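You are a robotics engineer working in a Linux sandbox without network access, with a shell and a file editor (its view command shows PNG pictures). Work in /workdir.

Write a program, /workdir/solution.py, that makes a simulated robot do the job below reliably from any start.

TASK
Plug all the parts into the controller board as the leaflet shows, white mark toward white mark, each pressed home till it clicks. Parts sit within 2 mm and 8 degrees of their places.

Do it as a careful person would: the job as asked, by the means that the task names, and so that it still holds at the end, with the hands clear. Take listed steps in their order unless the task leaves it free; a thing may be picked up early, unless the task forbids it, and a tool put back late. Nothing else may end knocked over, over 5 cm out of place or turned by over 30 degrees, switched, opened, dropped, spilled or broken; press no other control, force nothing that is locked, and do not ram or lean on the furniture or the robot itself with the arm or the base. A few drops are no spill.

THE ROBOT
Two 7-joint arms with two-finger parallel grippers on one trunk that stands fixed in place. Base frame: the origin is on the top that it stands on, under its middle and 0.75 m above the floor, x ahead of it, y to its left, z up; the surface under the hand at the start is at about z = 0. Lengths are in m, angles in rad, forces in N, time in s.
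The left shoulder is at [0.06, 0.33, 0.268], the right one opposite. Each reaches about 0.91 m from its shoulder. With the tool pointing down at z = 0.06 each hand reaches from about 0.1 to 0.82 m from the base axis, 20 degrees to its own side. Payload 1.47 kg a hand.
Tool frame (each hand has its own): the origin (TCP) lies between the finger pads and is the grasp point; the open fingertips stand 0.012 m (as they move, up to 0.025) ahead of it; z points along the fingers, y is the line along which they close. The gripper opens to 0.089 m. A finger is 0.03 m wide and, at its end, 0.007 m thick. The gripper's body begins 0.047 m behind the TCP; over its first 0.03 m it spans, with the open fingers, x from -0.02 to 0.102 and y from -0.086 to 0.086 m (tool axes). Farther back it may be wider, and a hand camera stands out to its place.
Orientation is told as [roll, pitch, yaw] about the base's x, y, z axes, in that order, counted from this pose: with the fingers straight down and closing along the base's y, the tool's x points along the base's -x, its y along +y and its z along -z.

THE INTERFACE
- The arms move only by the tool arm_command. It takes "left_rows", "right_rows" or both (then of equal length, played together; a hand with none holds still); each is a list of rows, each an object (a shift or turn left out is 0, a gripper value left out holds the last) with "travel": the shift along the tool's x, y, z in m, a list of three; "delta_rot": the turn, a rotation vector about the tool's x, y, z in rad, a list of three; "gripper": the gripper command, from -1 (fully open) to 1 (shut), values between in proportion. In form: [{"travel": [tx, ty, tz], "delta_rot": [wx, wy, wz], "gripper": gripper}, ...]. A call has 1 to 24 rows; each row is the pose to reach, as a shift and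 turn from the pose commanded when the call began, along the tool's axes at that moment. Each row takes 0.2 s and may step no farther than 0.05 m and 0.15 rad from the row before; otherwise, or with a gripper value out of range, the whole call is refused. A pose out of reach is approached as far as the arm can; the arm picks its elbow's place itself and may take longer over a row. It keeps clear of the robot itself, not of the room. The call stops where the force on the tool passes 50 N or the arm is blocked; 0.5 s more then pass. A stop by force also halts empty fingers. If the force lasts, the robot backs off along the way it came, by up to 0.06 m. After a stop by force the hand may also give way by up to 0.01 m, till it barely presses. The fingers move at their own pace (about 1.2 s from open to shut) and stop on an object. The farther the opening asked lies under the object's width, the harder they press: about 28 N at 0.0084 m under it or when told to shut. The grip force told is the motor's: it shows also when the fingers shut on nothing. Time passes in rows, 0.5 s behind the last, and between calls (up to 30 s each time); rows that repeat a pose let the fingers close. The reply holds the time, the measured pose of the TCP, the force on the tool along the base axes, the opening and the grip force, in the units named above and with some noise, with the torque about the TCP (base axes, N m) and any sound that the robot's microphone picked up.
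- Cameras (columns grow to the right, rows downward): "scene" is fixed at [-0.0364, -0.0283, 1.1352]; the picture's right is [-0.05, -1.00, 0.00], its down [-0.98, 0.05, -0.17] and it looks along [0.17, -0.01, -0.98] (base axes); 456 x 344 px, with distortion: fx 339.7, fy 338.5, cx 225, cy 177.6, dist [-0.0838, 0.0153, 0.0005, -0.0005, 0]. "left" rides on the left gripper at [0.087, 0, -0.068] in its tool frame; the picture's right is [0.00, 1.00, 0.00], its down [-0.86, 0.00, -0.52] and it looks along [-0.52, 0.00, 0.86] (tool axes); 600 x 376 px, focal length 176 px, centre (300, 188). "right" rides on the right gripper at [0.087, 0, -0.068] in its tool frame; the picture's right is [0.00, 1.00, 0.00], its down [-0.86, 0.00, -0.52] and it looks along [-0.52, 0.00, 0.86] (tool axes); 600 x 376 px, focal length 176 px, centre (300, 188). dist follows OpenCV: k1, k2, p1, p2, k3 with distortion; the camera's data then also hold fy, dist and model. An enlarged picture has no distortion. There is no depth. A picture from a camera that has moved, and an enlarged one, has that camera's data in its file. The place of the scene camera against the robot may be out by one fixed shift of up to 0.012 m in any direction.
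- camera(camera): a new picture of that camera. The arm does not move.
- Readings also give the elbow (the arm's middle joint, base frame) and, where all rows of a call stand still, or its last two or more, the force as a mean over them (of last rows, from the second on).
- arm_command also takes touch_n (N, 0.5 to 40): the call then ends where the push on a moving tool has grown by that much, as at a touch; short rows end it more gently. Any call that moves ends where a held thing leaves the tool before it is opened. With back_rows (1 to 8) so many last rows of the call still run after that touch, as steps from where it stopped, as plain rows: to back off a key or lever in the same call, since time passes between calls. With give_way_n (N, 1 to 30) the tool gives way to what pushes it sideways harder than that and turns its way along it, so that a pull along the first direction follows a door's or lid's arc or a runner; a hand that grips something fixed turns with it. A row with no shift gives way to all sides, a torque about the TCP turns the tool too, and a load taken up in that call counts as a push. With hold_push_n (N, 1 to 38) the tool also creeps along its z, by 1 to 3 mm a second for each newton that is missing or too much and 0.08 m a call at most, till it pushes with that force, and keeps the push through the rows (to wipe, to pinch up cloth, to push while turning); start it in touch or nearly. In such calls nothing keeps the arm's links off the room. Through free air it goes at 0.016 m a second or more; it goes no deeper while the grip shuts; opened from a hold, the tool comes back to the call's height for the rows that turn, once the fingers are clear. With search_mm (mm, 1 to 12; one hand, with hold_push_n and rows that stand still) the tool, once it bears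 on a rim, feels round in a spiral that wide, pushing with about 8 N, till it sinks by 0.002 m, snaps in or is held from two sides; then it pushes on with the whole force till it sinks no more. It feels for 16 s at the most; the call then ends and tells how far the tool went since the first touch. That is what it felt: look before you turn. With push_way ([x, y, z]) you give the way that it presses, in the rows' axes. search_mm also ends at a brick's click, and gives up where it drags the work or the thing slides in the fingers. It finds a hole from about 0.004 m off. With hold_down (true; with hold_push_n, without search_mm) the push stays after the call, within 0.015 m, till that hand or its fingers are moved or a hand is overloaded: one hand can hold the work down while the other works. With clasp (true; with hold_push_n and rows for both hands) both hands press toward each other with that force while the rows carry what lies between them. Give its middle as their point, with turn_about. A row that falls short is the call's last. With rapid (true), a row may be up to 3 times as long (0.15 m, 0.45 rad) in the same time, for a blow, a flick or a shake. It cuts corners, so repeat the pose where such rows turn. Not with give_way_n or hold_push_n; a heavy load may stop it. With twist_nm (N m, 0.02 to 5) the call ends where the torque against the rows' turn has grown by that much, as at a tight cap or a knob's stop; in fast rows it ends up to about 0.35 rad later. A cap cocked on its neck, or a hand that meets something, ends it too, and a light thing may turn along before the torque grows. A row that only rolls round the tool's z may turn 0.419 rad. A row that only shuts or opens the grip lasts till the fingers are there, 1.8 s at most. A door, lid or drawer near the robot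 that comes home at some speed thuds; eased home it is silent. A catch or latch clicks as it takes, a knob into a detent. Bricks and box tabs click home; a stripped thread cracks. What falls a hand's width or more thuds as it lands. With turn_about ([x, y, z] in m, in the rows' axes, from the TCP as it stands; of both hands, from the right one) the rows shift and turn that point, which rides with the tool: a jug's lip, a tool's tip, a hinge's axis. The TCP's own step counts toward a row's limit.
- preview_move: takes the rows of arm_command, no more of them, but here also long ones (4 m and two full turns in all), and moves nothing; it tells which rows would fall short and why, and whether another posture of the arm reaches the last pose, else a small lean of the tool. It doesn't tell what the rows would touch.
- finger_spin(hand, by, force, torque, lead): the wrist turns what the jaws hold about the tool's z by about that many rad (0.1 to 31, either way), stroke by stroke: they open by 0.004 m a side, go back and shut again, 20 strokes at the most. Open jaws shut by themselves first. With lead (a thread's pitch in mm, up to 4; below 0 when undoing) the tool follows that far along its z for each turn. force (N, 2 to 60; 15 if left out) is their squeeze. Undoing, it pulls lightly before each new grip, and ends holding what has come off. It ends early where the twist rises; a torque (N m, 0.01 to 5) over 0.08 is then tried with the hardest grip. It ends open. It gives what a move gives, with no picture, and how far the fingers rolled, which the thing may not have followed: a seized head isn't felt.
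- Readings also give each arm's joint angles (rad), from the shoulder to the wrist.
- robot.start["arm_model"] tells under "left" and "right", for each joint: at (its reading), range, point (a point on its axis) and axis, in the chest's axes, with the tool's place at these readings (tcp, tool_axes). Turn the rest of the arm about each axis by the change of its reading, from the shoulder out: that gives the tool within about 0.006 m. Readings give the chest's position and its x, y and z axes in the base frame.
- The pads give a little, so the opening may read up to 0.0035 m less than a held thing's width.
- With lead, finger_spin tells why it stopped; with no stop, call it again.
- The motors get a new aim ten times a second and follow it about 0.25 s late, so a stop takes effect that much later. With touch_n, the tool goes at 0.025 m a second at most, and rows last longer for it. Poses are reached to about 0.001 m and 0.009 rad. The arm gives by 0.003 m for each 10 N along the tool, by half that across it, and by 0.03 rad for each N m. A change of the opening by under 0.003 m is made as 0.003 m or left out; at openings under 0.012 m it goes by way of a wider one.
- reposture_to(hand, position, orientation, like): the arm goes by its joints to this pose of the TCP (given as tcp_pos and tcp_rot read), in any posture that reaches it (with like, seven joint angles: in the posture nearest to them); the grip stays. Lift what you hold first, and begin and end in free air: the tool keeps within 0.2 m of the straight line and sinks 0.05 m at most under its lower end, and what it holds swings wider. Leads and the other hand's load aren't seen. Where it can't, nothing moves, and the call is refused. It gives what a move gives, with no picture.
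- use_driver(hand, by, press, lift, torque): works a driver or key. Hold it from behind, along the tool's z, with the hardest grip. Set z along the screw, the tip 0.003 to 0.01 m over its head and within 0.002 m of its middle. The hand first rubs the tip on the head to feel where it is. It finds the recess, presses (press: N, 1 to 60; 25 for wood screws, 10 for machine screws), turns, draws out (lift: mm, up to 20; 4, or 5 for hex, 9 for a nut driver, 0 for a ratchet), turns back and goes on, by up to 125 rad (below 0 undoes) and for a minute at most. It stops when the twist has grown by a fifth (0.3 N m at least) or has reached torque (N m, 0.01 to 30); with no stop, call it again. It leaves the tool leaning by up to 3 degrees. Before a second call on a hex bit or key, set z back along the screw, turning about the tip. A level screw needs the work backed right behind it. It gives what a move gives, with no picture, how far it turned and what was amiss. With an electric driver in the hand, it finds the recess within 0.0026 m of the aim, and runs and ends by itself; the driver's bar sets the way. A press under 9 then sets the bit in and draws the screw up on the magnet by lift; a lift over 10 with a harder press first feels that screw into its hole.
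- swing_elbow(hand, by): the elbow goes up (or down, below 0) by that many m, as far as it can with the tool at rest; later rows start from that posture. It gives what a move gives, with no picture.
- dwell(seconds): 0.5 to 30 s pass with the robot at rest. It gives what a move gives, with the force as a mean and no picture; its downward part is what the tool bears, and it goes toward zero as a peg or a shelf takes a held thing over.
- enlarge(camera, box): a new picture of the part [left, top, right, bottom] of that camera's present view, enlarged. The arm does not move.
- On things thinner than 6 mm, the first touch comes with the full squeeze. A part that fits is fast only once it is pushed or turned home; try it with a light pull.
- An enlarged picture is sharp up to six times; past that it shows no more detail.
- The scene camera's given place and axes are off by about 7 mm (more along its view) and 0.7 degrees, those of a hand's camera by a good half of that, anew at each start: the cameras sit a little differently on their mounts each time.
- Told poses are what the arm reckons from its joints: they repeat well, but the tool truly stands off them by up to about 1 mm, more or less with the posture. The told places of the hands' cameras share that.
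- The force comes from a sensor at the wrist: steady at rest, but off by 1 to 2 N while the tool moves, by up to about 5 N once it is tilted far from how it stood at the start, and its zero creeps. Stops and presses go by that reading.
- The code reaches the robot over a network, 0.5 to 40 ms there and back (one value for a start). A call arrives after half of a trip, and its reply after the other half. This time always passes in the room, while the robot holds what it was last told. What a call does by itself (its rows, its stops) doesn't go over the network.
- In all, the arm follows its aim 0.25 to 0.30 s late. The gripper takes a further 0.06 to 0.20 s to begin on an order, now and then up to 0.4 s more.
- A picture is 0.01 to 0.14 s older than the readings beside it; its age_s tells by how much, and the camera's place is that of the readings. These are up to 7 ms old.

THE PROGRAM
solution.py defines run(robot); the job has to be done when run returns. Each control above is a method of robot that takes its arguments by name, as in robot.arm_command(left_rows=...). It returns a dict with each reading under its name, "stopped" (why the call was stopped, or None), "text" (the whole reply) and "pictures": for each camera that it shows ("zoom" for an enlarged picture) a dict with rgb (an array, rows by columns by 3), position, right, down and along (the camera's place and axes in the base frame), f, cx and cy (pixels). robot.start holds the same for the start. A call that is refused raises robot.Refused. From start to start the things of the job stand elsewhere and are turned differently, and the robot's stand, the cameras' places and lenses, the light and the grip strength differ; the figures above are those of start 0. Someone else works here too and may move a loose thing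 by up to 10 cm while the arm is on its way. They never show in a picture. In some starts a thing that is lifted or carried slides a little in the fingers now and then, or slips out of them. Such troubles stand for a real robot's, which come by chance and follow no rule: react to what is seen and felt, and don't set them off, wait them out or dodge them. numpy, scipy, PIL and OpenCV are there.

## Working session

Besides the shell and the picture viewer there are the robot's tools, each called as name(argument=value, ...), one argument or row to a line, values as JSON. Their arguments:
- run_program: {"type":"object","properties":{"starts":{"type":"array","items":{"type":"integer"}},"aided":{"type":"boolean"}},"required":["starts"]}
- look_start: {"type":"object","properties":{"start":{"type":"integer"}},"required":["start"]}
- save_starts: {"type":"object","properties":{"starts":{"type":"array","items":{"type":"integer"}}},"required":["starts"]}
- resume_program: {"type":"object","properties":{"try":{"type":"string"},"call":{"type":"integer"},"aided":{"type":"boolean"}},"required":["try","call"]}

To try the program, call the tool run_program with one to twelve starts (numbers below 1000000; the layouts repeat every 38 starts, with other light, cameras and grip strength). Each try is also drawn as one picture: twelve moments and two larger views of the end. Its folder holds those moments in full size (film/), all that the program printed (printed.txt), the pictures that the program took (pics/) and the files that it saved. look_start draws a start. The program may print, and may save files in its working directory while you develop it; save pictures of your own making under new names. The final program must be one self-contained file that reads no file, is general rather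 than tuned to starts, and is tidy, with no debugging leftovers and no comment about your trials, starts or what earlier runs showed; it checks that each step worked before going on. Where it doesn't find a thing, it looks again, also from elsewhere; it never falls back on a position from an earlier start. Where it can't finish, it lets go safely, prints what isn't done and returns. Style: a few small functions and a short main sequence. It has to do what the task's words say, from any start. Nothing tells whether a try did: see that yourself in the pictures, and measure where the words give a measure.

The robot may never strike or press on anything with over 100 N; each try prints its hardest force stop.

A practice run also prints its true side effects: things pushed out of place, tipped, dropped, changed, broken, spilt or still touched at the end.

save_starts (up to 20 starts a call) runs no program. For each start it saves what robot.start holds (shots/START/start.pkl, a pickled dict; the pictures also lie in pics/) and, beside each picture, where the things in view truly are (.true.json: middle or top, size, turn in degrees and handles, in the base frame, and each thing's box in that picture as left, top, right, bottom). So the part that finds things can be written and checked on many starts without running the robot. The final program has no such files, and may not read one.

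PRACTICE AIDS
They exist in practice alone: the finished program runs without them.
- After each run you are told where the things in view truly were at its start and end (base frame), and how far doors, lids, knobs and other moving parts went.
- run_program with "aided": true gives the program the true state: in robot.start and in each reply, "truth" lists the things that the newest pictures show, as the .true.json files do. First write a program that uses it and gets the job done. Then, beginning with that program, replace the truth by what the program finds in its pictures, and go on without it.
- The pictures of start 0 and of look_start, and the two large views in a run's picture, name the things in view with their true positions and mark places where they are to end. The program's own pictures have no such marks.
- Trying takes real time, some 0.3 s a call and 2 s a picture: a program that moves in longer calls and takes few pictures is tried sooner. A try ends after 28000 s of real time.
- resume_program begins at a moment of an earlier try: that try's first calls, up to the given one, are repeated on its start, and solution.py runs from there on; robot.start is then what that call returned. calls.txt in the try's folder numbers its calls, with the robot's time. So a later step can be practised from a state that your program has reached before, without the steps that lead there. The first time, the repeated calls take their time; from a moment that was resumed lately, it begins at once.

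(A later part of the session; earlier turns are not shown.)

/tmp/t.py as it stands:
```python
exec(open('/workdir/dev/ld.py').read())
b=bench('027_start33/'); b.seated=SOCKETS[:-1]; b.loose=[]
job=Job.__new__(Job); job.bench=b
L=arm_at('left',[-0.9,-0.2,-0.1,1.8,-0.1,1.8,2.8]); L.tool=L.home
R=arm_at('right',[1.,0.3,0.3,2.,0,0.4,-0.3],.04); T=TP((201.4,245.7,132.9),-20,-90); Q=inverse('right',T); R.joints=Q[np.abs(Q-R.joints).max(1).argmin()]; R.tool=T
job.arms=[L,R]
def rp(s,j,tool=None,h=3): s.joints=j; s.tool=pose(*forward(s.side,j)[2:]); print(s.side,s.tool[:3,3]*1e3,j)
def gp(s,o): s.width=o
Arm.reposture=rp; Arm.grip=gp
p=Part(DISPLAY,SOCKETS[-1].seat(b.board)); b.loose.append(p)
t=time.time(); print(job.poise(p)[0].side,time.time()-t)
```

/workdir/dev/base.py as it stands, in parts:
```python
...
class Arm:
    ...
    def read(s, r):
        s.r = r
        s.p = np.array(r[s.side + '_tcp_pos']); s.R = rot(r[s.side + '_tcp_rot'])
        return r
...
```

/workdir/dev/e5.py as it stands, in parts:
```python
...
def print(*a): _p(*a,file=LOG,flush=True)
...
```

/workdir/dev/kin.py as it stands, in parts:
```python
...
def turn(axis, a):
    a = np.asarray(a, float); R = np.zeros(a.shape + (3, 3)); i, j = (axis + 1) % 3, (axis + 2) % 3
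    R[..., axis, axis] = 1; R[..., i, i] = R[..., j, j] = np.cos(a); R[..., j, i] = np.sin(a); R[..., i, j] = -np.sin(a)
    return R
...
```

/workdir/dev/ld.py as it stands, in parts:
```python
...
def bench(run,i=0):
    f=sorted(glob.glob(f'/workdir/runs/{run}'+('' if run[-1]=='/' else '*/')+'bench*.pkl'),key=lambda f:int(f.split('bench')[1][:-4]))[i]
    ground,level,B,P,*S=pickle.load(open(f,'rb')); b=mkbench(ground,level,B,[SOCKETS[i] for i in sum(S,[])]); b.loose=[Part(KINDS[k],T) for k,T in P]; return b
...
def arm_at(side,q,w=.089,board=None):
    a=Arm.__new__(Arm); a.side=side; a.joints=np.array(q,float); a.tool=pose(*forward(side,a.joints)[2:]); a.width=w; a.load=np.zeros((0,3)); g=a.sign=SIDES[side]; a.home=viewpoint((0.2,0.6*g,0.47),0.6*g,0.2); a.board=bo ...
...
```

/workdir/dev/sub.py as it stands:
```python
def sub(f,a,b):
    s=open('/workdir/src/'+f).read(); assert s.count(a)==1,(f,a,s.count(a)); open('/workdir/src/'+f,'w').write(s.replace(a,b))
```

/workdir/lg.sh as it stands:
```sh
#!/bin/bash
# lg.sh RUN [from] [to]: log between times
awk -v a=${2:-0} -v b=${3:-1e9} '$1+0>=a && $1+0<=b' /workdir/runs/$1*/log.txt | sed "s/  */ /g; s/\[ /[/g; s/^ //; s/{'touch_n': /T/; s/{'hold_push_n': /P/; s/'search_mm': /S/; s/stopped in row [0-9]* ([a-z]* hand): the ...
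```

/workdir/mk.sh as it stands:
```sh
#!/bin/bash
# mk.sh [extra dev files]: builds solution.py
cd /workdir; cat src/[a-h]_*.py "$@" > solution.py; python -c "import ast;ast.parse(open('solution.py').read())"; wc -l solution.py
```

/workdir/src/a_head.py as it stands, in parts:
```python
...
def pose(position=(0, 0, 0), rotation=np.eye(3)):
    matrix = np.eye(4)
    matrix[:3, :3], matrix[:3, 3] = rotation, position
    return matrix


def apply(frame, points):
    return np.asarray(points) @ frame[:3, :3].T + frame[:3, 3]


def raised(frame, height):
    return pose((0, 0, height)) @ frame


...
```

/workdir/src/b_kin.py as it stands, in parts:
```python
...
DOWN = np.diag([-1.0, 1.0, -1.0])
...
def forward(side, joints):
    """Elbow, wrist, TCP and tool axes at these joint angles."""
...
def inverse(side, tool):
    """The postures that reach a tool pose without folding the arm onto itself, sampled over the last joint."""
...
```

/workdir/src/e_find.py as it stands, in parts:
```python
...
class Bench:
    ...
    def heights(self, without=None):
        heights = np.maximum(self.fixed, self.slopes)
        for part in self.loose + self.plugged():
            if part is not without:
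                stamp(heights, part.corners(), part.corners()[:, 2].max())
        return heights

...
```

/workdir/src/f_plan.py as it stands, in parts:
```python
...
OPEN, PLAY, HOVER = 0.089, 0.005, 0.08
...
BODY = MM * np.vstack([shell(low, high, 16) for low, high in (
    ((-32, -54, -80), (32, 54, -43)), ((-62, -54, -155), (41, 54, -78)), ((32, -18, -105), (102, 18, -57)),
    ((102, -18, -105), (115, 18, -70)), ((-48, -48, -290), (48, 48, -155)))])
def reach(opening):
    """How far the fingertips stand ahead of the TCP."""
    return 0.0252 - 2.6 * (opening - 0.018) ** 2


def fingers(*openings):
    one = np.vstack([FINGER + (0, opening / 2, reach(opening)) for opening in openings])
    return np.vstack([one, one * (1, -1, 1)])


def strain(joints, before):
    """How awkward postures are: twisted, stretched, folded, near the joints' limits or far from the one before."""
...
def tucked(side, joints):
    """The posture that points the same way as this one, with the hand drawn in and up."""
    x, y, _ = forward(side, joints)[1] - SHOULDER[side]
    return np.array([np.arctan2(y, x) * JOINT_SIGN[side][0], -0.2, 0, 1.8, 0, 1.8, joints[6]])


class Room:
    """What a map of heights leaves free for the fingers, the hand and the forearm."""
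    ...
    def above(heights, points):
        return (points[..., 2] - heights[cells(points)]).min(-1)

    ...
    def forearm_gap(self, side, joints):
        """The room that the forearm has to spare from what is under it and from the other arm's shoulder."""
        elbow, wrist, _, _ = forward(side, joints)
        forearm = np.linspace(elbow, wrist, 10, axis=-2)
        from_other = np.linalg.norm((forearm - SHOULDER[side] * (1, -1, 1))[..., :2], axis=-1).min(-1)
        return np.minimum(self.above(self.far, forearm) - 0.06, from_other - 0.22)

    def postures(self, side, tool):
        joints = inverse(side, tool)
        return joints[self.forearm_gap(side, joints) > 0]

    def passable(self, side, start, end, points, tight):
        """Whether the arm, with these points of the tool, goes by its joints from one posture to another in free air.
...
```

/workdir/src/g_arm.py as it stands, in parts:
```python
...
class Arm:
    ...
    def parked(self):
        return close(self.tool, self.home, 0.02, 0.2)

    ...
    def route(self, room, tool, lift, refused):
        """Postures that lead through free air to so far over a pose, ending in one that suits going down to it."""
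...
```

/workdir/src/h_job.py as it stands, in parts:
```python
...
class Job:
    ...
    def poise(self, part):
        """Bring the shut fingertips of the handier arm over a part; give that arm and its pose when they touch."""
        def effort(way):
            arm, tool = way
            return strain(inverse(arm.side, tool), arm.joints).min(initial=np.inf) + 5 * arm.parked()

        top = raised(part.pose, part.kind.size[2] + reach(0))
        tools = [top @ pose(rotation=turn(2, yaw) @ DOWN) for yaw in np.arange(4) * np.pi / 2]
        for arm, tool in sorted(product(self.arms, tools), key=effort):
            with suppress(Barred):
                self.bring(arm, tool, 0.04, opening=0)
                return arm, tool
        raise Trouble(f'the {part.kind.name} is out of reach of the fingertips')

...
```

```bash
cd /workdir && python - <<'E'
exec(open('dev/sub.py').read())
sub('h_job.py','''        """Bring the shut fingertips of the handier arm over a part; give that arm and its pose when they touch."""
        def effort(way):
            arm, tool = way
            return strain(inverse(arm.side, tool), arm.joints).min(initial=np.inf) + 5 * arm.parked()

        top = raised(part.pose, part.kind.size[2] + reach(0))
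        tools = [top @ pose(rotation=turn(2, yaw) @ DOWN) for yaw in np.arange(4) * np.pi / 2]
''','''        """Bring an arm's shut fingertips, or else their corner, over a part; give that arm and its pose when they touch."""
        def effort(way):
            arm, tool = way
            return strain(room.postures(arm.side, tool), arm.joints).min(initial=np.inf) + 3 * arm.parked() + 15 * abs(tool[2, 0])

        room, top = Room(self.bench.heights()), raised(part.pose, part.kind.size[2])
        tools = [top @ pose(rotation=turn(2, yaw) @ turn(1, 0.3 * lean) @ DOWN) @ pose((0.015 * lean, 0, -reach(0)))
                 for yaw, lean in product(np.arange(4) * np.pi / 2, (0, 1, -1))]
''')
E
timeout 100 python /tmp/t.py; ./mk.sh dev/hooks.py
```

```text
right [202.84 257.1  106.4 ] [ 1.09  0.43  0.24  1.96 -0.04  0.48 -0.25]
right 6.846971750259399
1716 solution.py
```

run_program(
  starts=[33,38,40,41,45,95,59,68,80,88],
  aided=true,
)

```text
start 33: the program ran to its end; ended at 2152 s after 1045 calls; force stops 0; side effects: none; picture: runs/029_start33/film.png
truly, at the start (base frame, m): plug-in relay middle [0.365, 0.385, 0.022], turned -90.0 degrees; plug-in relay middle [0.309, 0.355, 0.016], turned 25.0 degrees; plug-in relay middle [0.401, -0.115, 0.016], turned 91.0 degrees; smoothing capacitor middle [0.226, -0.046, 0.016], turned -33.0 degrees; smoothing capacitor middle [0.238, -0.208, 0.016], turned 167.0 degrees; two-way terminal plug middle [0.355, 0.577, 0.013], turned 90.0 degrees; three-way terminal plug middle [0.298, 0.571, 0.013], turned -7.0 degrees; four-way terminal plug middle [0.435, -0.184, 0.008], turned -77.0 degrees; yellow plug-in fuse middle [0.432, 0.044, 0.009], turned 80.0 degrees; red plug-in fuse middle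 [0.045, -0.189, 0.005], turned -69.0 degrees; motor driver module middle [0.277, 0.602, 0.008], turned -87.0 degrees; motor driver module middle [0.227, 0.488, 0.013], turned 66.0 degrees; processor module middle [0.088, 0.055, 0.008], turned -123.0 degrees; plug-in buzzer middle [0.238, -0.11, 0.015], turned 15.0 degrees; display module middle [0.195, 0.385, 0.014], turned -90.0 degrees; orange pointer knob middle [0.1, -0.174, 0.009], turned 107.0 degrees
truly, at the end (base frame, m): plug-in relay middle [0.306, 0.28, 0.038], turned -90.0 degrees; plug-in relay middle [0.306, 0.18, 0.038], turned -90.0 degrees; plug-in relay middle [0.306, 0.23, 0.038], turned -90.0 degrees; smoothing capacitor middle [0.308, 0.115, 0.038], turned -90.0 degrees; smoothing capacitor middle [0.308, 0.06, 0.038], turned -90.0 degrees; two-way terminal plug middle [0.362, 0.28, 0.033], turned -90.0 degrees; three-way terminal plug middle [0.362, 0.23, 0.033], turned -90.0 degrees; four-way terminal plug middle [0.362, 0.175, 0.033], turned -90.0 degrees; yellow plug-in fuse middle [0.362, 0.112, 0.036], turned 91.0 degrees; red plug-in fuse middle [0.362, 0.058, 0.036], turned 90.0 degrees; motor driver module middle [0.253, 0.23, 0.032], turned -90.0 degrees; motor driver module middle [0.253, 0.28, 0.032], turned -90.0 degrees; processor module middle [0.253, 0.148, 0.029], turned -90.0 degrees; plug-in buzzer middle [0.253, 0.06, 0.03], turned -78.0 degrees; display module middle [0.202, 0.25, 0.03], turned -90.0 degrees; orange pointer knob middle [0.204, 0.145, 0.035], turned -90.0 degrees
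the capacitor is not where it seemed to be

start 38: the program ran to its end; ended at 2190 s after 1025 calls; force stops 0; side effects: none; picture: runs/029_start38/film.png
truly, at the start (base frame, m): plug-in relay middle [0.393, 0.216, 0.016], turned 5.0 degrees; plug-in relay middle [0.282, 0.244, 0.016], turned 30.0 degrees; plug-in relay middle [0.439, -0.232, 0.016], turned 134.0 degrees; smoothing capacitor middle [0.386, -0.195, 0.016], turned 159.0 degrees; smoothing capacitor middle [0.304, -0.344, 0.016], turned -68.0 degrees; two-way terminal plug middle [0.489, 0.408, 0.008], turned 18.0 degrees; three-way terminal plug middle [0.252, 0.394, 0.013], turned 35.0 degrees; four-way terminal plug middle [0.3, -0.238, 0.013], turned -154.0 degrees; yellow plug-in fuse middle [0.496, -0.115, 0.005], turned -171.0 degrees; red plug-in fuse middle [0.203, -0.413, 0.009], turned -24.0 degrees; motor driver module middle [0.297, 0.514, 0.008], turned -144.0 degrees; motor driver module middle [0.357, 0.281, 0.013], turned -129.0 degrees; processor module middle [0.061, -0.145, 0.008], turned -83.0 degrees; plug-in buzzer middle [0.372, -0.305, 0.015], turned 76.0 degrees; display module middle [0.224, 0.242, 0.014], turned -117.0 degrees; orange pointer knob middle [0.227, -0.252, 0.014], turned -179.0 degrees
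truly, at the end (base frame, m): plug-in relay middle [0.356, 0.08, 0.038], turned -90.0 degrees; plug-in relay middle [0.356, 0.13, 0.038], turned -90.0 degrees; plug-in relay middle [0.356, 0.03, 0.038], turned -90.0 degrees; smoothing capacitor middle [0.358, -0.035, 0.038], turned -88.0 degrees; smoothing capacitor middle [0.358, -0.09, 0.038], turned -86.0 degrees; two-way terminal plug middle [0.412, 0.13, 0.033], turned -90.0 degrees; three-way terminal plug middle [0.412, 0.08, 0.033], turned -90.0 degrees; four-way terminal plug middle [0.412, 0.025, 0.033], turned -90.0 degrees; yellow plug-in fuse middle [0.412, -0.038, 0.036], turned -90.0 degrees; red plug-in fuse middle [0.412, -0.092, 0.036], turned 90.0 degrees; motor driver module middle [0.303, 0.08, 0.032], turned -90.0 degrees; motor driver module middle [0.303, 0.13, 0.032], turned -90.0 degrees; processor module middle [0.303, -0.002, 0.029], turned -90.0 degrees; plug-in buzzer middle [0.303, -0.09, 0.03], turned 98.0 degrees; display module middle [0.252, 0.1, 0.03], turned -90.0 degrees; orange pointer knob middle [0.254, -0.005, 0.035], turned -89.0 degrees
a part has slipped out of the fingers
a part has slipped out of the fingers
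a part has slipped out of the fingers

start 40: the program ran to its end; ended at 1807 s after 909 calls; force stops 0; side effects: none; picture: runs/029_start40/film.png
truly, at the start (base frame, m): plug-in relay middle [0.394, 0.023, 0.016], turned -114.0 degrees; plug-in relay middle [0.309, 0.03, 0.016], turned 115.0 degrees; plug-in relay middle [0.373, -0.551, 0.016], turned 25.0 degrees; smoothing capacitor middle [0.376, -0.401, 0.016], turned 120.0 degrees; smoothing capacitor middle [0.282, -0.479, 0.016], turned -9.0 degrees; two-way terminal plug middle [0.454, 0.216, 0.013], turned 155.0 degrees; four-way terminal plug middle [0.478, -0.618, 0.008], turned -41.0 degrees; yellow plug-in fuse middle [0.33, -0.395, 0.021], turned -90.0 degrees; red plug-in fuse middle [0.217, -0.562, 0.01], turned -119.0 degrees; motor driver module middle [0.25, 0.133, 0.013], turned 1.0 degrees; motor driver module middle [0.248, 0.217, 0.013], turned 136.0 degrees; processor module middle [0.236, -0.429, 0.013], turned -173.0 degrees; plug-in buzzer middle [0.352, -0.495, 0.015], turned -2.0 degrees; display module middle [0.221, 0.071, 0.014], turned -92.0 degrees; orange pointer knob middle [0.156, -0.469, 0.009], turned 89.0 degrees; orange pointer knob middle [0.373, 0.107, 0.014], turned -27.0 degrees
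truly, at the end (base frame, m): plug-in relay middle [0.356, -0.121, 0.038], turned -90.0 degrees; plug-in relay middle [0.356, -0.171, 0.038], turned -90.0 degrees; plug-in relay middle [0.356, -0.071, 0.038], turned -90.0 degrees; smoothing capacitor middle [0.357, -0.291, 0.038], turned -88.0 degrees; smoothing capacitor middle [0.358, -0.236, 0.038], turned -85.0 degrees; two-way terminal plug middle [0.412, -0.071, 0.033], turned -90.0 degrees; three-way terminal plug middle [0.412, -0.121, 0.033], turned -90.0 degrees; four-way terminal plug middle [0.412, -0.176, 0.033], turned -90.0 degrees; yellow plug-in fuse middle [0.412, -0.239, 0.036], turned -91.0 degrees; red plug-in fuse middle [0.411, -0.293, 0.036], turned 90.0 degrees; motor driver module middle [0.303, -0.071, 0.032], turned -90.0 degrees; motor driver module middle [0.303, -0.121, 0.032], turned -90.0 degrees; processor module middle [0.303, -0.203, 0.029], turned -90.0 degrees; plug-in buzzer middle [0.302, -0.291, 0.03], turned 0.0 degrees; display module middle [0.252, -0.1, 0.03], turned -90.0 degrees; orange pointer knob middle [0.253, -0.276, 0.035], turned -92.0 degrees

start 41: the program ran to its end; ended at 1890 s after 968 calls; force stops 0; side effects: none; picture: runs/029_start41/film.png
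truly, at the start (base frame, m): plug-in relay middle [0.438, 0.334, 0.016], turned -134.0 degrees; plug-in relay middle [0.262, 0.313, 0.016], turned -116.0 degrees; plug-in relay middle [0.379, -0.28, 0.016], turned 176.0 degrees; smoothing capacitor middle [0.387, -0.1, 0.016], turned -150.0 degrees; smoothing capacitor middle [0.264, -0.349, 0.011], turned -180.0 degrees; two-way terminal plug middle [0.435, 0.513, 0.013], turned 42.0 degrees; three-way terminal plug middle [0.228, 0.523, 0.013], turned 83.0 degrees; four-way terminal plug middle [0.372, -0.188, 0.013], turned 131.0 degrees; yellow plug-in fuse middle [0.442, -0.114, 0.01], turned 102.0 degrees; red plug-in fuse middle [0.098, -0.191, 0.005], turned -137.0 degrees; motor driver module middle [0.34, 0.511, 0.013], turned -80.0 degrees; motor driver module middle [0.271, 0.557, 0.008], turned -23.0 degrees; processor module middle [0.148, -0.014, 0.008], turned 97.0 degrees; plug-in buzzer middle [0.291, -0.171, 0.015], turned -67.0 degrees; display module middle [0.117, 0.237, 0.009], turned -143.0 degrees; orange pointer knob middle [0.231, -0.156, 0.014], turned -27.0 degrees
truly, at the end (base frame, m): plug-in relay middle [0.356, 0.13, 0.038], turned -89.0 degrees; plug-in relay middle [0.356, 0.18, 0.038], turned -90.0 degrees; plug-in relay middle [0.356, 0.23, 0.038], turned -90.0 degrees; smoothing capacitor middle [0.358, 0.065, 0.038], turned -90.0 degrees; smoothing capacitor middle [0.358, 0.01, 0.038], turned -87.0 degrees; two-way terminal plug middle [0.412, 0.23, 0.033], turned -90.0 degrees; three-way terminal plug middle [0.412, 0.18, 0.033], turned -90.0 degrees; four-way terminal plug middle [0.412, 0.125, 0.033], turned -90.0 degrees; yellow plug-in fuse middle [0.412,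 0.062, 0.036], turned 90.0 degrees; red plug-in fuse middle [0.412, 0.008, 0.036], turned 90.0 degrees; motor driver module middle [0.303, 0.23, 0.032], turned -90.0 degrees; motor driver module middle [0.303, 0.18, 0.032], turned -90.0 degrees; processor module middle [0.303, 0.098, 0.029], turned -90.0 degrees; plug-in buzzer middle [0.303, 0.01, 0.03], turned -169.0 degrees; display module middle [0.252, 0.2, 0.03], turned -90.0 degrees; orange pointer knob middle [0.254, 0.095, 0.035], turned -90.0 degrees
a part has slipped out of the fingers
a part has slipped out of the fingers

start 45: the program ran to its end; ended at 1785 s after 955 calls; force stops 0; side effects: none; picture: runs/029_start45/film.png
truly, at the start (base frame, m): plug-in relay middle [0.415, 0.035, 0.022], turned -90.0 degrees; plug-in relay middle [0.508, -0.114, 0.011], turned -18.0 degrees; plug-in relay middle [0.497, -0.54, 0.011], turned -45.0 degrees; smoothing capacitor middle [0.382, -0.396, 0.016], turned 18.0 degrees; smoothing capacitor middle [0.19, -0.653, 0.011], turned -22.0 degrees; two-way terminal plug middle [0.4, 0.258, 0.008], turned -111.0 degrees; three-way terminal plug middle [0.333, 0.276, 0.008], turned 143.0 degrees; four-way terminal plug middle [0.4, -0.518, 0.013], turned 42.0 degrees; yellow plug-in fuse middle [0.461, -0.338, 0.021], turned 91.0 degrees; red plug-in fuse middle [0.166, -0.484, 0.005], turned 56.0 degrees; motor driver module middle [0.286, 0.18, 0.013], turned 7.0 degrees; motor driver module middle [0.269, 0.217, 0.013], turned 91.0 degrees; processor module middle [0.156, -0.206, 0.008], turned 142.0 degrees; plug-in buzzer middle [0.304, -0.459, 0.015], turned 46.0 degrees; display module middle [0.159, -0.112, 0.01], turned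 39.0 degrees; orange pointer knob middle [0.077, -0.544, 0.009], turned 71.0 degrees
truly, at the end (base frame, m): plug-in relay middle [0.356, -0.07, 0.038], turned -90.0 degrees; plug-in relay middle [0.356, -0.17, 0.038], turned -90.0 degrees; plug-in relay middle [0.356, -0.12, 0.038], turned -90.0 degrees; smoothing capacitor middle [0.358, -0.235, 0.038], turned -88.0 degrees; smoothing capacitor middle [0.358, -0.29, 0.038], turned -86.0 degrees; two-way terminal plug middle [0.412, -0.07, 0.033], turned -90.0 degrees; three-way terminal plug middle [0.412, -0.12, 0.033], turned -90.0 degrees; four-way terminal plug middle [0.412, -0.175, 0.033], turned -90.0 degrees; yellow plug-in fuse middle [0.412, -0.238, 0.036], turned -90.0 degrees; red plug-in fuse middle [0.412, -0.292, 0.036], turned 90.0 degrees; motor driver module middle [0.303, -0.07, 0.032], turned -91.0 degrees; motor driver module middle [0.303, -0.12, 0.032], turned -90.0 degrees; processor module middle [0.303, -0.202, 0.029], turned -90.0 degrees; plug-in buzzer middle [0.303, -0.29, 0.03], turned 66.0 degrees; display module middle [0.252, -0.1, 0.03], turned -90.0 degrees; orange pointer knob middle [0.254, -0.205, 0.035], turned -92.0 degrees
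a part has slipped out of the fingers

start 95: the program ran to its end; ended at 2244 s after 1009 calls; force stops 0; side effects: none; picture: runs/029_start95/film.png
truly, at the start (base frame, m): plug-in relay middle [0.361, 0.144, 0.016], turned 81.0 degrees; plug-in relay middle [0.44, 0.032, 0.011], turned -5.0 degrees; plug-in relay middle [0.368, -0.328, 0.016], turned -165.0 degrees; smoothing capacitor middle [0.25, -0.28, 0.016], turned -109.0 degrees; smoothing capacitor middle [0.247, -0.465, 0.016], turned -156.0 degrees; two-way terminal plug middle [0.434, 0.163, 0.008], turned 13.0 degrees; three-way terminal plug middle [0.122, 0.225, 0.008], turned 79.0 degrees; four-way terminal plug middle [0.392, -0.395, 0.013], turned -45.0 degrees; yellow plug-in fuse middle [0.437, -0.135, 0.007], turned 95.0 degrees; red plug-in fuse middle [0.165, -0.464, 0.01], turned 85.0 degrees; plug-in buzzer middle [0.309, -0.464, 0.015], turned -55.0 degrees; display module middle [0.205, 0.118, 0.014], turned -29.0 degrees; orange pointer knob middle [0.188, -0.394, 0.014], turned 122.0 degrees; orange pointer knob middle [0.361, 0.186, 0.014], turned -53.0 degrees; controller board middle [0.28, -0.08, 0.02], turned -90.0 degrees; controller kit tray middle [0.28, -0.08, 0.007], turned -90.0 degrees
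truly, at the end (base frame, m): plug-in relay middle [0.306, -0.02, 0.038], turned -90.0 degrees; plug-in relay middle [0.306, 0.03, 0.038], turned -90.0 degrees; plug-in relay middle [0.306, -0.07, 0.038], turned -90.0 degrees; smoothing capacitor middle [0.308, -0.135, 0.038], turned -91.0 degrees; smoothing capacitor middle [0.307, -0.19, 0.038], turned -89.0 degrees; two-way terminal plug middle [0.362, 0.03, 0.033], turned -90.0 degrees; three-way terminal plug middle [0.362, -0.02, 0.033], turned -90.0 degrees; four-way terminal plug middle [0.362, -0.075, 0.033], turned -90.0 degrees; yellow plug-in fuse middle [0.361, -0.138, 0.036], turned 90.0 degrees; red plug-in fuse middle [0.361, -0.192, 0.037], turned 90.0 degrees; motor driver module middle [0.252, -0.02, 0.032], turned -91.0 degrees; motor driver module middle [0.253, 0.03, 0.032], turned -90.0 degrees; processor module middle [0.253, -0.102, 0.029], turned -90.0 degrees; plug-in buzzer middle [0.252, -0.19, 0.03], turned 25.0 degrees; display module middle [0.202, 0.0, 0.03], turned -90.0 degrees; orange pointer knob middle [0.203, -0.175, 0.035], turned -90.0 degrees
a part has slipped out of the fingers

start 59: the program ran to its end; ended at 3122 s after 1340 calls; force stops 0; side effects: none; picture: runs/029_start59/film.png
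truly, at the start (base frame, m): plug-in relay middle [0.494, 0.34, 0.012], turned -177.0 degrees; plug-in relay middle [0.27, 0.332, 0.016], turned -43.0 degrees; plug-in relay middle [0.487, -0.179, 0.011], turned 82.0 degrees; smoothing capacitor middle [0.395, -0.078, 0.016], turned -3.0 degrees; smoothing capacitor middle [0.322, -0.203, 0.016], turned -124.0 degrees; two-way terminal plug middle [0.458, 0.559, 0.008], turned 127.0 degrees; three-way terminal plug middle [0.26, 0.465, 0.013], turned -56.0 degrees; four-way terminal plug middle [0.439, -0.138, 0.013], turned 104.0 degrees; yellow plug-in fuse middle [0.488, -0.012, 0.005], turned 76.0 degrees; red plug-in fuse middle [0.174, -0.171, 0.005], turned 89.0 degrees; motor driver module middle [0.333, 0.417, 0.013], turned 20.0 degrees; motor driver module middle [0.229, 0.516, 0.013], turned 92.0 degrees; processor module middle [0.245, -0.095, 0.013], turned -90.0 degrees; plug-in buzzer middle [0.345, -0.147, 0.015], turned -59.0 degrees; display module middle [0.139, 0.247, 0.009], turned -176.0 degrees; orange pointer knob middle [0.101, -0.188, 0.009], turned 126.0 degrees
truly, at the end (base frame, m): plug-in relay middle [0.356, 0.23, 0.038], turned -90.0 degrees; plug-in relay middle [0.356, 0.18, 0.038], turned -90.0 degrees; plug-in relay middle [0.356, 0.13, 0.038], turned -90.0 degrees; smoothing capacitor middle [0.358, 0.065, 0.038], turned -89.0 degrees; smoothing capacitor middle [0.358, 0.01, 0.038], turned -87.0 degrees; two-way terminal plug middle [0.412, 0.23, 0.033], turned -90.0 degrees; three-way terminal plug middle [0.412, 0.18, 0.033], turned -90.0 degrees; four-way terminal plug middle [0.412, 0.125, 0.033], turned -90.0 degrees; yellow plug-in fuse middle [0.412, 0.062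, 0.036], turned 89.0 degrees; red plug-in fuse middle [0.412, 0.008, 0.037], turned -90.0 degrees; motor driver module middle [0.303, 0.18, 0.032], turned -90.0 degrees; motor driver module middle [0.303, 0.23, 0.032], turned -90.0 degrees; processor module middle [0.303, 0.098, 0.029], turned -90.0 degrees; plug-in buzzer middle [0.303, 0.01, 0.03], turned 167.0 degrees; display module middle [0.252, 0.2, 0.03], turned -90.0 degrees; orange pointer knob middle [0.254, 0.025, 0.035], turned -90.0 degrees
the 2-way plug was not gripped
the 2-way plug is not where it seemed to be
no yellow fuse is in sight and in reach

start 68: the simulator could not run this start; take another

start 80: the program ran to its end; ended at 1786 s after 943 calls; force stops 0; side effects: none; picture: runs/029_start80/film.png
truly, at the start (base frame, m): plug-in relay middle [0.458, 0.298, 0.016], turned 2.0 degrees; plug-in relay middle [0.326, 0.315, 0.016], turned 12.0 degrees; plug-in relay middle [0.369, -0.231, 0.016], turned -26.0 degrees; smoothing capacitor middle [0.399, -0.08, 0.016], turned -4.0 degrees; smoothing capacitor middle [0.303, -0.353, 0.011], turned 49.0 degrees; two-way terminal plug middle [0.298, 0.359, 0.013], turned 45.0 degrees; three-way terminal plug middle [0.324, 0.577, 0.008], turned -28.0 degrees; four-way terminal plug middle [0.391, -0.139, 0.013], turned -109.0 degrees; yellow plug-in fuse middle [0.442, -0.104, 0.01], turned 20.0 degrees; red plug-in fuse middle [0.176, -0.18, 0.005], turned -25.0 degrees; motor driver module middle [0.135, 0.464, 0.008], turned 83.0 degrees; motor driver module middle [0.298, 0.502, 0.013], turned 45.0 degrees; processor module middle [0.112, -0.024, 0.008], turned 75.0 degrees; plug-in buzzer middle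 [0.357, -0.277, 0.015], turned -126.0 degrees; display module middle [0.17, 0.17, 0.009], turned 89.0 degrees; orange pointer knob middle [0.169, -0.288, 0.009], turned 0.0 degrees
truly, at the end (base frame, m): plug-in relay middle [0.37, 0.116, 0.038], turned -90.0 degrees; plug-in relay middle [0.37, 0.166, 0.038], turned -90.0 degrees; plug-in relay middle [0.37, 0.216, 0.038], turned -90.0 degrees; smoothing capacitor middle [0.372, 0.051, 0.038], turned -89.0 degrees; smoothing capacitor middle [0.372, -0.004, 0.038], turned -86.0 degrees; two-way terminal plug middle [0.426, 0.216, 0.033], turned -90.0 degrees; three-way terminal plug middle [0.426, 0.166, 0.033], turned -90.0 degrees; four-way terminal plug middle [0.426, 0.111, 0.033], turned -90.0 degrees; yellow plug-in fuse middle [0.426, 0.048, 0.036], turned 90.0 degrees; red plug-in fuse middle [0.426, -0.006, 0.036], turned 90.0 degrees; motor driver module middle [0.317, 0.166, 0.032], turned -90.0 degrees; motor driver module middle [0.317, 0.216, 0.032], turned -90.0 degrees; processor module middle [0.317, 0.084, 0.029], turned -90.0 degrees; plug-in buzzer middle [0.317, -0.004, 0.03], turned 141.0 degrees; display module middle [0.266, 0.186, 0.03], turned -90.0 degrees; orange pointer knob middle [0.268, 0.081, 0.035], turned -89.0 degrees
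the 4-way plug was not gripped
the 4-way plug is not where it seemed to be

start 88: the program ran to its end; ended at 2627 s after 1274 calls; force stops 0; side effects: none; picture: runs/029_start88/film.png
truly, at the start (base frame, m): plug-in relay middle [0.397, 0.412, 0.016], turned -69.0 degrees; plug-in relay middle [0.448, 0.45, 0.016], turned 4.0 degrees; plug-in relay middle [0.401, -0.177, 0.016], turned 169.0 degrees; smoothing capacitor middle [0.426, -0.011, 0.016], turned 169.0 degrees; smoothing capacitor middle [0.304, -0.146, 0.016], turned 67.0 degrees; two-way terminal plug middle [0.448, 0.533, 0.013], turned 107.0 degrees; three-way terminal plug middle [0.117, 0.491, 0.008], turned -8.0 degrees; four-way terminal plug middle [0.37, -0.127, 0.013], turned -71.0 degrees; yellow plug-in fuse middle [0.401, 0.037, 0.01], turned 49.0 degrees; red plug-in fuse middle [0.25, -0.062, 0.01], turned -49.0 degrees; motor driver module middle [0.251, 0.544, 0.013], turned -89.0 degrees; motor driver module middle [0.126, 0.544, 0.008], turned -82.0 degrees; processor module middle [0.161, 0.228, 0.008], turned -92.0 degrees; plug-in buzzer middle [0.364, -0.073, 0.015], turned 79.0 degrees; display module middle [0.235, 0.416, 0.014], turned -27.0 degrees; orange pointer knob middle [0.112, -0.044, 0.009], turned -20.0 degrees
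truly, at the end (base frame, m): plug-in relay middle [0.348, 0.282, 0.038], turned -91.0 degrees; plug-in relay middle [0.349, 0.332, 0.038], turned -91.0 degrees; plug-in relay middle [0.347, 0.232, 0.038], turned -91.0 degrees; smoothing capacitor middle [0.347, 0.112, 0.038], turned -89.0 degrees; smoothing capacitor middle [0.348, 0.167, 0.038], turned -92.0 degrees; two-way terminal plug middle [0.405, 0.331, 0.033], turned -91.0 degrees; three-way terminal plug middle [0.404, 0.281, 0.033], turned -91.0 degrees; four-way terminal plug middle [0.403, 0.226, 0.033], turned -91.0 degrees; yellow plug-in fuse middle [0.402, 0.163, 0.036], turned 89.0 degrees; red plug-in fuse middle [0.4, 0.109, 0.036], turned 88.0 degrees; motor driver module middle [0.296, 0.333, 0.032], turned -91.0 degrees; motor driver module middle [0.295, 0.283, 0.032], turned -91.0 degrees; processor module middle [0.293, 0.201, 0.029], turned -91.0 degrees; plug-in buzzer middle [0.292, 0.113, 0.03], turned 133.0 degrees; display module middle [0.244, 0.304, 0.03], turned -91.0 degrees; orange pointer knob middle [0.244, 0.199, 0.035], turned -91.0 degrees
a part has slipped out of the fingers
a part has slipped out of the fingers
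```

```bash
cd /workdir; for r in runs/029*; do grep -E "TWIST|SEAT" $r/log.txt | grep -B1 TWIST | grep -v '^--' | sed 's/.*SEAT.*tilt/tilt/; s/.*TWIST//; s/TRUE.*err//' | paste - - | sed "s/^/${r:9} /; s/  */ /g"; done; tail -5 runs/029_start68/log.txt | cut -c1-200; ls runs/029_start68 | head
```

```text
start33 tilt -0 yaw 0)	 v41 0.6s capacitor by -0.8 to -90.6 [-1.8 -0.2 0.2] yaw -91.0 tilt 0
start33 tilt -0 yaw -60)	 v46 0.5s capacitor by -0.3 to -90.2 [ 0.3 -0.4 0. ] yaw -90.0 tilt 0
start33 tilt -0 yaw 30)	 v65 0.2s knob by -0.1 to -89.8 [-0.4 -0.8 0.5] yaw -90.0 tilt 0
start33 tilt 20 yaw 60)	 v68 0.2s knob by 0.2 to -89.7 [-47.8 14.3 19.3] yaw -78.0 tilt 0
start38 tilt -0 yaw -61)	 v50 0.5s capacitor by -1.3 to -92.2 [0.8 1.8 0. ] yaw -90.0 tilt 0
start38 tilt -0 yaw -91)	 v54 0.8s capacitor by -2.3 to -92.9 [0.6 1.9 0.7] yaw -89.0 tilt 0
start38 tilt -0 yaw 30)	 v75 0.4s knob by -1.7 to -91.5 [-0.6 -0.4 1.1] yaw -91.0 tilt 0
start38 tilt -0 yaw 30)	 v78 0.4s knob by -0.3 to -90.5 [-46.9 15.4 20. ] yaw 98.0 tilt 0
start40 tilt -0 yaw -91)	 v35 0.8s capacitor by -3.1 to -93.7 [ 0.7 -0.1 -0. ] yaw -90.0 tilt 0
start40 tilt -0 yaw -30)	 v43 0.5s capacitor by -11.2 to -101.7 [-0.2 0.6 1.1] yaw -101.0 tilt 0
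start40 tilt -0 yaw 30)	 v59 0.3s knob by -0.2 to -90.7 [-49.9 -4.7 20.7] yaw -90.0 tilt 0
start40 tilt 20 yaw -90)	 v62 0.5s knob by -0.7 to -90.8 [1.2 2.1 1.3] yaw -90.0 tilt 0
start41 tilt -0 yaw -60)	 v35 0.5s capacitor by -1.6 to -91.8 [-0.6 1.3 0.3] yaw -89.0 tilt 0
start41 tilt -0 yaw -90)	 v39 0.5s capacitor by 3.4 to -86.8 [ 0. -0.1 0.2] yaw -84.0 tilt 0
start41 tilt -20 yaw 0)	 v64 0.3s knob by -0.1 to -89.9 [ 0.6 -0.8 0. ] yaw -89.0 tilt 0
start41 tilt 20 yaw 0)	 v67 0.4s knob by 0.7 to -89.4 [-48.1 15.8 19.8] yaw -169.0 tilt 0
start45 tilt -0 yaw -60)	 v33 0.6s capacitor by -1.0 to -91.1 [0.1 0.9 0.2] yaw -89.0 tilt 0
start45 tilt -0 yaw -60)	 v39 0.6s capacitor by -1.6 to -91.5 [0.3 0.7 0.4] yaw -89.0 tilt 0
start45 tilt -20 yaw 60)	 v53 0.3s knob by 1.8 to -88.2 [ 0.6 -0.5 0.2] yaw -90.0 tilt 0
start45 tilt -0 yaw 30)	 v57 0.3s knob by 0.8 to -89.1 [-48.4 15.3 19.7] yaw 66.0 tilt 0
start59 tilt -0 yaw -90)	 v113 0.4s capacitor by -2.2 to -92.2 [0.8 0.7 0.6] yaw -89.0 tilt 0
start59 tilt -0 yaw -90)	 v119 0.5s capacitor by -2.2 to -92.3 [ 0. 1.3 -0.2] yaw -89.0 tilt 0
start59 tilt 20 yaw 60)	 v132 0.3s knob by 0.3 to -90.2 [-49.7 -1.7 20.3] yaw -90.0 tilt 0
start59 tilt 20 yaw 30)	 v135 0.4s knob by -0.2 to -90.4 [-1.8 0.2 0.1] yaw -91.0 tilt 0
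start80 tilt -0 yaw -60)	 v37 0.5s capacitor by -1.8 to -91.7 [ 0.1 0.8 -0.2] yaw -90.0 tilt 0
start80 tilt -0 yaw -90)	 v41 0.5s capacitor by -2.3 to -92.5 [0.9 0.7 0.6] yaw -89.0 tilt 0
start80 tilt 20 yaw 90)	 v55 0.3s knob by -1.6 to -91.5 [ 0.6 -0.8 -0.7] yaw -91.0 tilt 0
start80 tilt -0 yaw 0)	 v58 0.4s knob by -0.2 to -89.8 [-48.3 13.1 19.1] yaw 141.0 tilt 0
start88 tilt -0 yaw 29)	 v46 0.5s capacitor by 1.5 to -89.4 [0. 0.1 0.8] yaw -91.0 tilt 0
start88 tilt -0 yaw -91)	 v50 0.4s capacitor by -2.2 to -93.0 [0.5 1.3 0.8] yaw -90.0 tilt 0
start88 tilt -0 yaw 59)	 v90 0.4s knob by 0.5 to -90.5 [-0.8 -0.9 0.4] yaw -91.0 tilt 0
start88 tilt -20 yaw -1)	 v93 0.2s knob by -0.1 to -91.3 [-47.6 16.5 19.7] yaw 133.0 tilt 0
start95 tilt -0 yaw -90)	 v45 0.8s capacitor by 1.0 to -88.8 [0. 0.4 0.4] yaw -89.0 tilt 0
start95 tilt -20 yaw -30)	 v51 0.5s capacitor by 0.0 to -90.1 [-1.9 1.2 0.1] yaw -90.0 tilt 0
start95 tilt 20 yaw -60)	 v66 0.2s knob by 0.6 to -89.5 [-0.2 0.9 1.3] yaw -90.0 tilt 0
start95 tilt -0 yaw -0)	 v69 0.3s knob by 0.1 to -89.9 [-48.8 15.6 18.8] yaw 25.0 tilt 0
 100.5 !! advance Barred ([ 259.2 -640.5  386.1] tilt -11 yaw -34)
 100.5 PLAN 14.7s 2-way plug left c 12.8 w 16.0 ([445.4  99.6  35.5] tilt 0 yaw -100) -> spot ([511.1 281.6  30.5] tilt -0 yaw 170)
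 100.5 !! advance Barred ([ 259.2 -640.5  386.1] tilt -11 yaw -34)
 100.5 FILLED 2-way plug False
 100.5 PLAN 4.7s 3-way plug right c 12.9 w 23.6 ([221.6 121.9  34.5] tilt -52 yaw 7) -> spot ([288.9  42.4  37.8] tilt 22 yaw -173)
bench64.pkl
log.txt
pics
printed.txt
solution.py
survey64.pkl
v001_board.pkl
```

```bash
cd /workdir && W=170 ./lg.sh 029_start68 55 | grep -v REFUSED | head -32; wc -l runs/029_start68/log.txt; grep -c REFUSED runs/029_start68/log.txt; grep REFUSED runs/029_start68/log.txt | cut -c1-200 | head -5; echo; W=170 ./lg.sh 027_start57 | grep -v REFUSED | tail -12; wc -l runs/027_start57/log.txt
```

```text
58.3 #83 rep r [247.7 -168.9 130.5] F [-0.2 0.1 0.6] w 88.9 [0.7 -0.6 0. 2.9 -0.1 1. 2.4] 
59.5 CAL right [-3.4 -1.3 -0.9] [-7.5 0.3 11.7] [330.7 -182. 17. ]
63.7 #90 rep r [370. -582.4 357.1] F [0. 0.3 0.3] w 88.9 [-1.1 -0. 0.5 1.7 -0.2 1.8 2.6] 
64.9 SEEK survey 57s 16 board [330.7 -182. 17. ] missing ['knob']
96.2 #105 rep r [370. -582. 416.9] F [0.1 -0.2 0.4] w 88.9 [-1. 0. 0.5 1.5 -0.2 1.9 2.5] 
98.5 #106 rep r [287.4 -311.8 371.7] F [0.3 0.1 0.2] w 88.9 [-1.6 -1.4 0.5 2.2 0.6 2.2 2.1] 
99.5 #107 rep r [287.7 -311.9 311.4] F [-0.1 0. 0.4] w 88.9 [-1.5 -1.5 0.6 2.4 0.7 2.1 2.1] 
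100.5 SIGHT v1 (11, array([-0., -0., 0.])) 
100.5 PLAN 11.6s 2-way plug left c 12.8 w 16.0 ([445.4 99.6 35.5] tilt 0 yaw -100) -> spot ([511.1 281.6 30.5] tilt -0 yaw 170)
100.5 !! advance Barred ([259.2 -640.5 386.1] tilt -11 yaw -34)
100.5 PLAN 13.7s 2-way plug left c 12.8 w 16.0 ([445.4 99.6 35.5] tilt 0 yaw -100) -> spot ([511.1 281.6 30.5] tilt -0 yaw 170)
100.5 !! advance Barred ([259.2 -640.5 386.1] tilt -11 yaw -34)
100.5 PLAN 12.1s 2-way plug left c 12.8 w 16.0 ([445.4 99.6 35.5] tilt 0 yaw -100) -> spot ([511.1 281.6 30.5] tilt -0 yaw 170)
100.5 !! advance Barred ([259.2 -640.5 386.1] tilt -11 yaw -34)
100.5 PLAN 14.6s 2-way plug left c 12.8 w 16.0 ([445.4 99.6 35.5] tilt 0 yaw -100) -> spot ([511.1 281.6 30.5] tilt -0 yaw 170)
100.5 !! advance Barred ([259.2 -640.5 386.1] tilt -11 yaw -34)
100.5 PLAN 14.6s 2-way plug left c 12.8 w 16.0 ([445.4 99.6 35.5] tilt 0 yaw -100) -> spot ([511.1 281.6 30.5] tilt -0 yaw 170)
100.5 !! advance Barred ([259.2 -640.5 386.1] tilt -11 yaw -34)
100.5 PLAN 13.8s 2-way plug left c 12.8 w 16.0 ([445.4 99.6 35.5] tilt 0 yaw -100) -> spot ([511.1 281.6 30.5] tilt -0 yaw 170)
100.5 !! advance Barred ([259.2 -640.5 386.1] tilt -11 yaw -34)
100.5 PLAN 16.6s 2-way plug left c 12.8 w 16.0 ([445.4 99.6 35.5] tilt 0 yaw -100) -> spot ([511.1 281.6 30.5] tilt -0 yaw 170)
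100.5 !! advance Barred ([259.2 -640.5 386.1] tilt -11 yaw -34)
100.5 PLAN 13.0s 2-way plug left c 12.8 w 16.0 ([445.4 99.6 35.5] tilt 0 yaw -100) -> spot ([511.1 281.6 30.5] tilt -0 yaw 170)
100.5 !! advance Barred ([259.2 -640.5 386.1] tilt -11 yaw -34)
100.5 PLAN 13.7s 2-way plug left c 12.8 w 16.0 ([445.4 99.6 35.5] tilt 0 yaw -100) -> spot ([511.1 281.6 30.5] tilt -0 yaw 170)
100.5 !! advance Barred ([259.2 -640.5 386.1] tilt -11 yaw -34)
100.5 PLAN 12.2s 2-way plug left c 12.8 w 16.0 ([445.4 99.6 35.5] tilt 0 yaw -100) -> spot ([511.1 281.6 30.5] tilt -0 yaw 170)
100.5 !! advance Barred ([259.2 -640.5 386.1] tilt -11 yaw -34)
100.5 PLAN 11.9s 2-way plug left c 12.8 w 16.0 ([445.4 99.6 35.5] tilt 0 yaw -100) -> spot ([511.1 281.6 30.5] tilt -0 yaw 170)
100.5 !! advance Barred ([259.2 -640.5 386.1] tilt -11 yaw -34)
100.5 PLAN 12.5s 2-way plug left c 12.8 w 16.0 ([445.4 99.6 35.5] tilt 0 yaw -100) -> spot ([511.1 281.6 30.5] tilt -0 yaw 170)
100.5 !! advance Barred ([259.2 -640.5 386.1] tilt -11 yaw -34)
175 runs/029_start68/log.txt
0

1141.5 !! advance Barred ([259.2 640.5 386.1] tilt -11 yaw 34)
1141.5 PLAN 1.1s display right c 1.4 w 31.0 ([203.9 118. 36.3] tilt -0 yaw -29) -> SEAT ([201.6 -2. 52.3] tilt -0 yaw -90)
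1141.5 !! advance Barred ([259.2 640.5 386.1] tilt -11 yaw 34)
1141.5 PLAN 1.1s display right c 1.4 w 31.0 ([203.9 118. 36.3] tilt -0 yaw -29) -> SEAT ([201.6 -2. 52.3] tilt -0 yaw -90)
1141.5 !! advance Barred ([259.2 640.5 386.1] tilt -11 yaw 34)
1141.5 PLAN 1.1s display right c 1.4 w 31.0 ([203.9 118. 36.3] tilt -0 yaw -29) -> SEAT ([201.6 -2. 52.3] tilt -0 yaw -90)
1141.5 !! advance Barred ([259.2 640.5 386.1] tilt -11 yaw 34)
1141.5 PLAN 1.1s display right c 1.4 w 31.0 ([203.9 118. 36.3] tilt -0 yaw -29) -> SEAT ([201.6 -2. 52.3] tilt -0 yaw -90)
1141.5 !! advance Barred ([259.2 640.5 386.1] tilt -11 yaw 34)
1141.5 PLAN 1.1s display right c 1.4 w 31.0 ([203.9 118. 36.3] tilt -0 yaw -29) -> SEAT ([201.6 -2. 52.3] tilt -0 yaw -90)
1141.5 !! advance Barred ([259.2 640.5 386.1] tilt -11 yaw 34)
1141.5 FILLED display False
4330 runs/027_start57/log.txt
```

```bash
cd /workdir && n=$(W=170 ./lg.sh 027_start57 | grep -v REFUSED | grep -n -m1 "Barred (\[259.2 640" | cut -d: -f1);  W=170 ./lg.sh 027_start57 | grep -v REFUSED | sed -n "$((n-16)),$((n+2))p"; grep -c REFUSED runs/027_start57/log.txt; grep -c "Barred (\[ *259.2 .640" runs/02[4-9]*/log.txt | grep -v ":0"; grep -c "Barred (\[ *259.2 640" runs/02[4-9]*/log.txt | grep -v ":0"
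cat > /tmp/t.py <<'E'
exec(open('/workdir/dev/ld.py').read())
b=bench('029_start68/'); room=Room(b.heights())
R=arm_at('right',[-1.5,-1.5,0.6,2.4,0.7,2.1,2.1]); print(R.tool[:3,3], forward('right',R.joints)[:2], room.forearm_gap('right',R.joints))
pts=np.vstack([BODY,fingers(OPEN)]); print(room.above(room.wide,apply(R.tool,pts)))
for sh in (.15,.4,1):
    e=R.joints+sh*(tucked('right',R.joints)-R.joints); P=np.linspace(R.joints,e,10); _,w,tcp,ax=forward('right',P)
    print(sh,e,room.passable('right',R.joints,e,pts,[R.joints])); print(' hand',room.above(room.wide,tcp[:,None]+pts@ax.transpose(0,2,1)),'\n fore',room.forearm_gap('right',P))
try: print(R.route(room,R.home,0,[]))
except Barred: print('barred')
E
timeout 100 python /tmp/t.py
```

```text
1117.0 SIGHT v39 False TRUE red plug-in err [1. 0.5 1.6] yaw 90.0 tilt 1
1118.2 SIGHT v40 (6, array([-0.1, -2.1, 0. ])) TRUE red plug-in err [1. 0.5 1.6] yaw 90.0 tilt 1
1118.2 HOME [337.4 -194.5 59.4]
1122.2 #534 l [337.5 -194. 70. ] F [-0.9 -0.4 0.2] w 29.9 T5} head pan, tilt: [-0.215, 1.105] | stops so far: 1, the hardest at 50 N
1124.0 #536 l [337.2 -194.9 70.2] F [-0.9 -0.1 0.4] w 29.9 T5} head pan, tilt: [-0.215, 1.105] | stops so far: 1, the hardest at 50 N
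1125.8 #538 l [337.4 -194. 69.1] F [-0.9 -0.2 0.2] w 29.9 T5} head pan, tilt: [-0.215, 1.105] | stops so far: 1, the hardest at 50 N
1127.2 #539 l [337.3 -193.9 65.9] F [-0.8 -0.2 0. ] w 29.9 T4} TOUCH | stops so far: 1, the hardest at 50 N | TOUCH 
1129.8 #540 l [336.4 -193.9 64.6] F [-1.9 1.7 7.6] w 29.9 P7} head pan, tilt: [-0.215, 1.105] | stops so far: 1, the hardest at 50 N
1132.4 #541 l [336. -193.7 62.5] F [-1.6 1.3 14. ] w 29.9 P14} head pan, tilt: [-0.215, 1.105] | stops so far: 1, the hardest at 50 N
1135.0 #542 l [335.3 -194.5 53.7] F [-1.2 -0.5 25. ] w 29.9 P27} head pan, tilt: [-0.215, 1.105] | heard: snap | stops so far: 1, the hardest at 50 N
1137.5 #543 l [336.1 -194.5 54.6] F [-0.3 -0.2 11.3] w 29.9 P11} head pan, tilt: [-0.215, 1.105] | stops so far: 1, the hardest at 50 N
1137.5 INSERT True click [-1.3 -0. -4.8]
1139.1 #544 l [336. -194.4 54.5] F [-0.7 -0.3 0.3] w 39.4 head pan, tilt: [-0.215, 1.105] | stops so far: 1, the hardest at 50 N
1141.5 #545 l [335.4 -191.4 109.2] F [-0.6 -0.2 0. ] w 39.4 left hand out of reach, approached as far as the arm can: row 3 (row 3: the arm would meet the other arm; shor
1141.5 FILLED red fuse True
1141.5 PLAN 1.9s relay right c 9.8 w 28.0 ([419.7 33.1 39.6] tilt 30 yaw -3) -> spot ([303. 194.5 40.2] tilt -60 yaw -63)
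1141.5 !! advance Barred ([259.2 640.5 386.1] tilt -11 yaw 34)
1141.5 PLAN 1.9s relay right c 9.8 w 28.0 ([419.7 33.1 39.6] tilt 30 yaw -3) -> spot ([303. 194.5 40.2] tilt -60 yaw -63)
1141.5 !! advance Barred ([259.2 640.5 386.1] tilt -11 yaw 34)
3
runs/029_start68/log.txt:69
runs/027_start57/log.txt:1909
[ 0.28 -0.31  0.31] (array([ 0.07, -0.04,  0.33]), array([ 0.25, -0.24,  0.56])) -0.7280524226591087
0.27902252920420445
0.15 [-1.21 -1.3   0.51  2.31  0.59  2.06  2.1 ] False
 hand [0.28 0.28 0.29 0.29 0.3  0.3  0.31 0.31 0.32 0.32] 
 fore [-0.73 -0.72 -0.72 -0.71 -0.7  -0.7  -0.69 -0.68 -0.68 -0.67]
0.4 [-0.73 -0.98  0.36  2.16  0.42  1.98  2.1 ] False
 hand [0.28 0.29 0.3  0.32 0.32 0.33 0.34 0.35 0.36 0.36] 
 fore [-0.73 -0.71 -0.69 -0.68 -0.66 -0.64 -0.63  0.18  0.16  0.15]
1 [ 0.43 -0.2   0.    1.8   0.    1.8   2.1 ] False
 hand [0.28 0.31 0.33 0.35 0.37 0.38 0.38 0.37 0.35 0.33] 
 fore [-0.73 -0.69 -0.64  0.16  0.14  0.13  0.15  0.15  0.16  0.17]
barred
```

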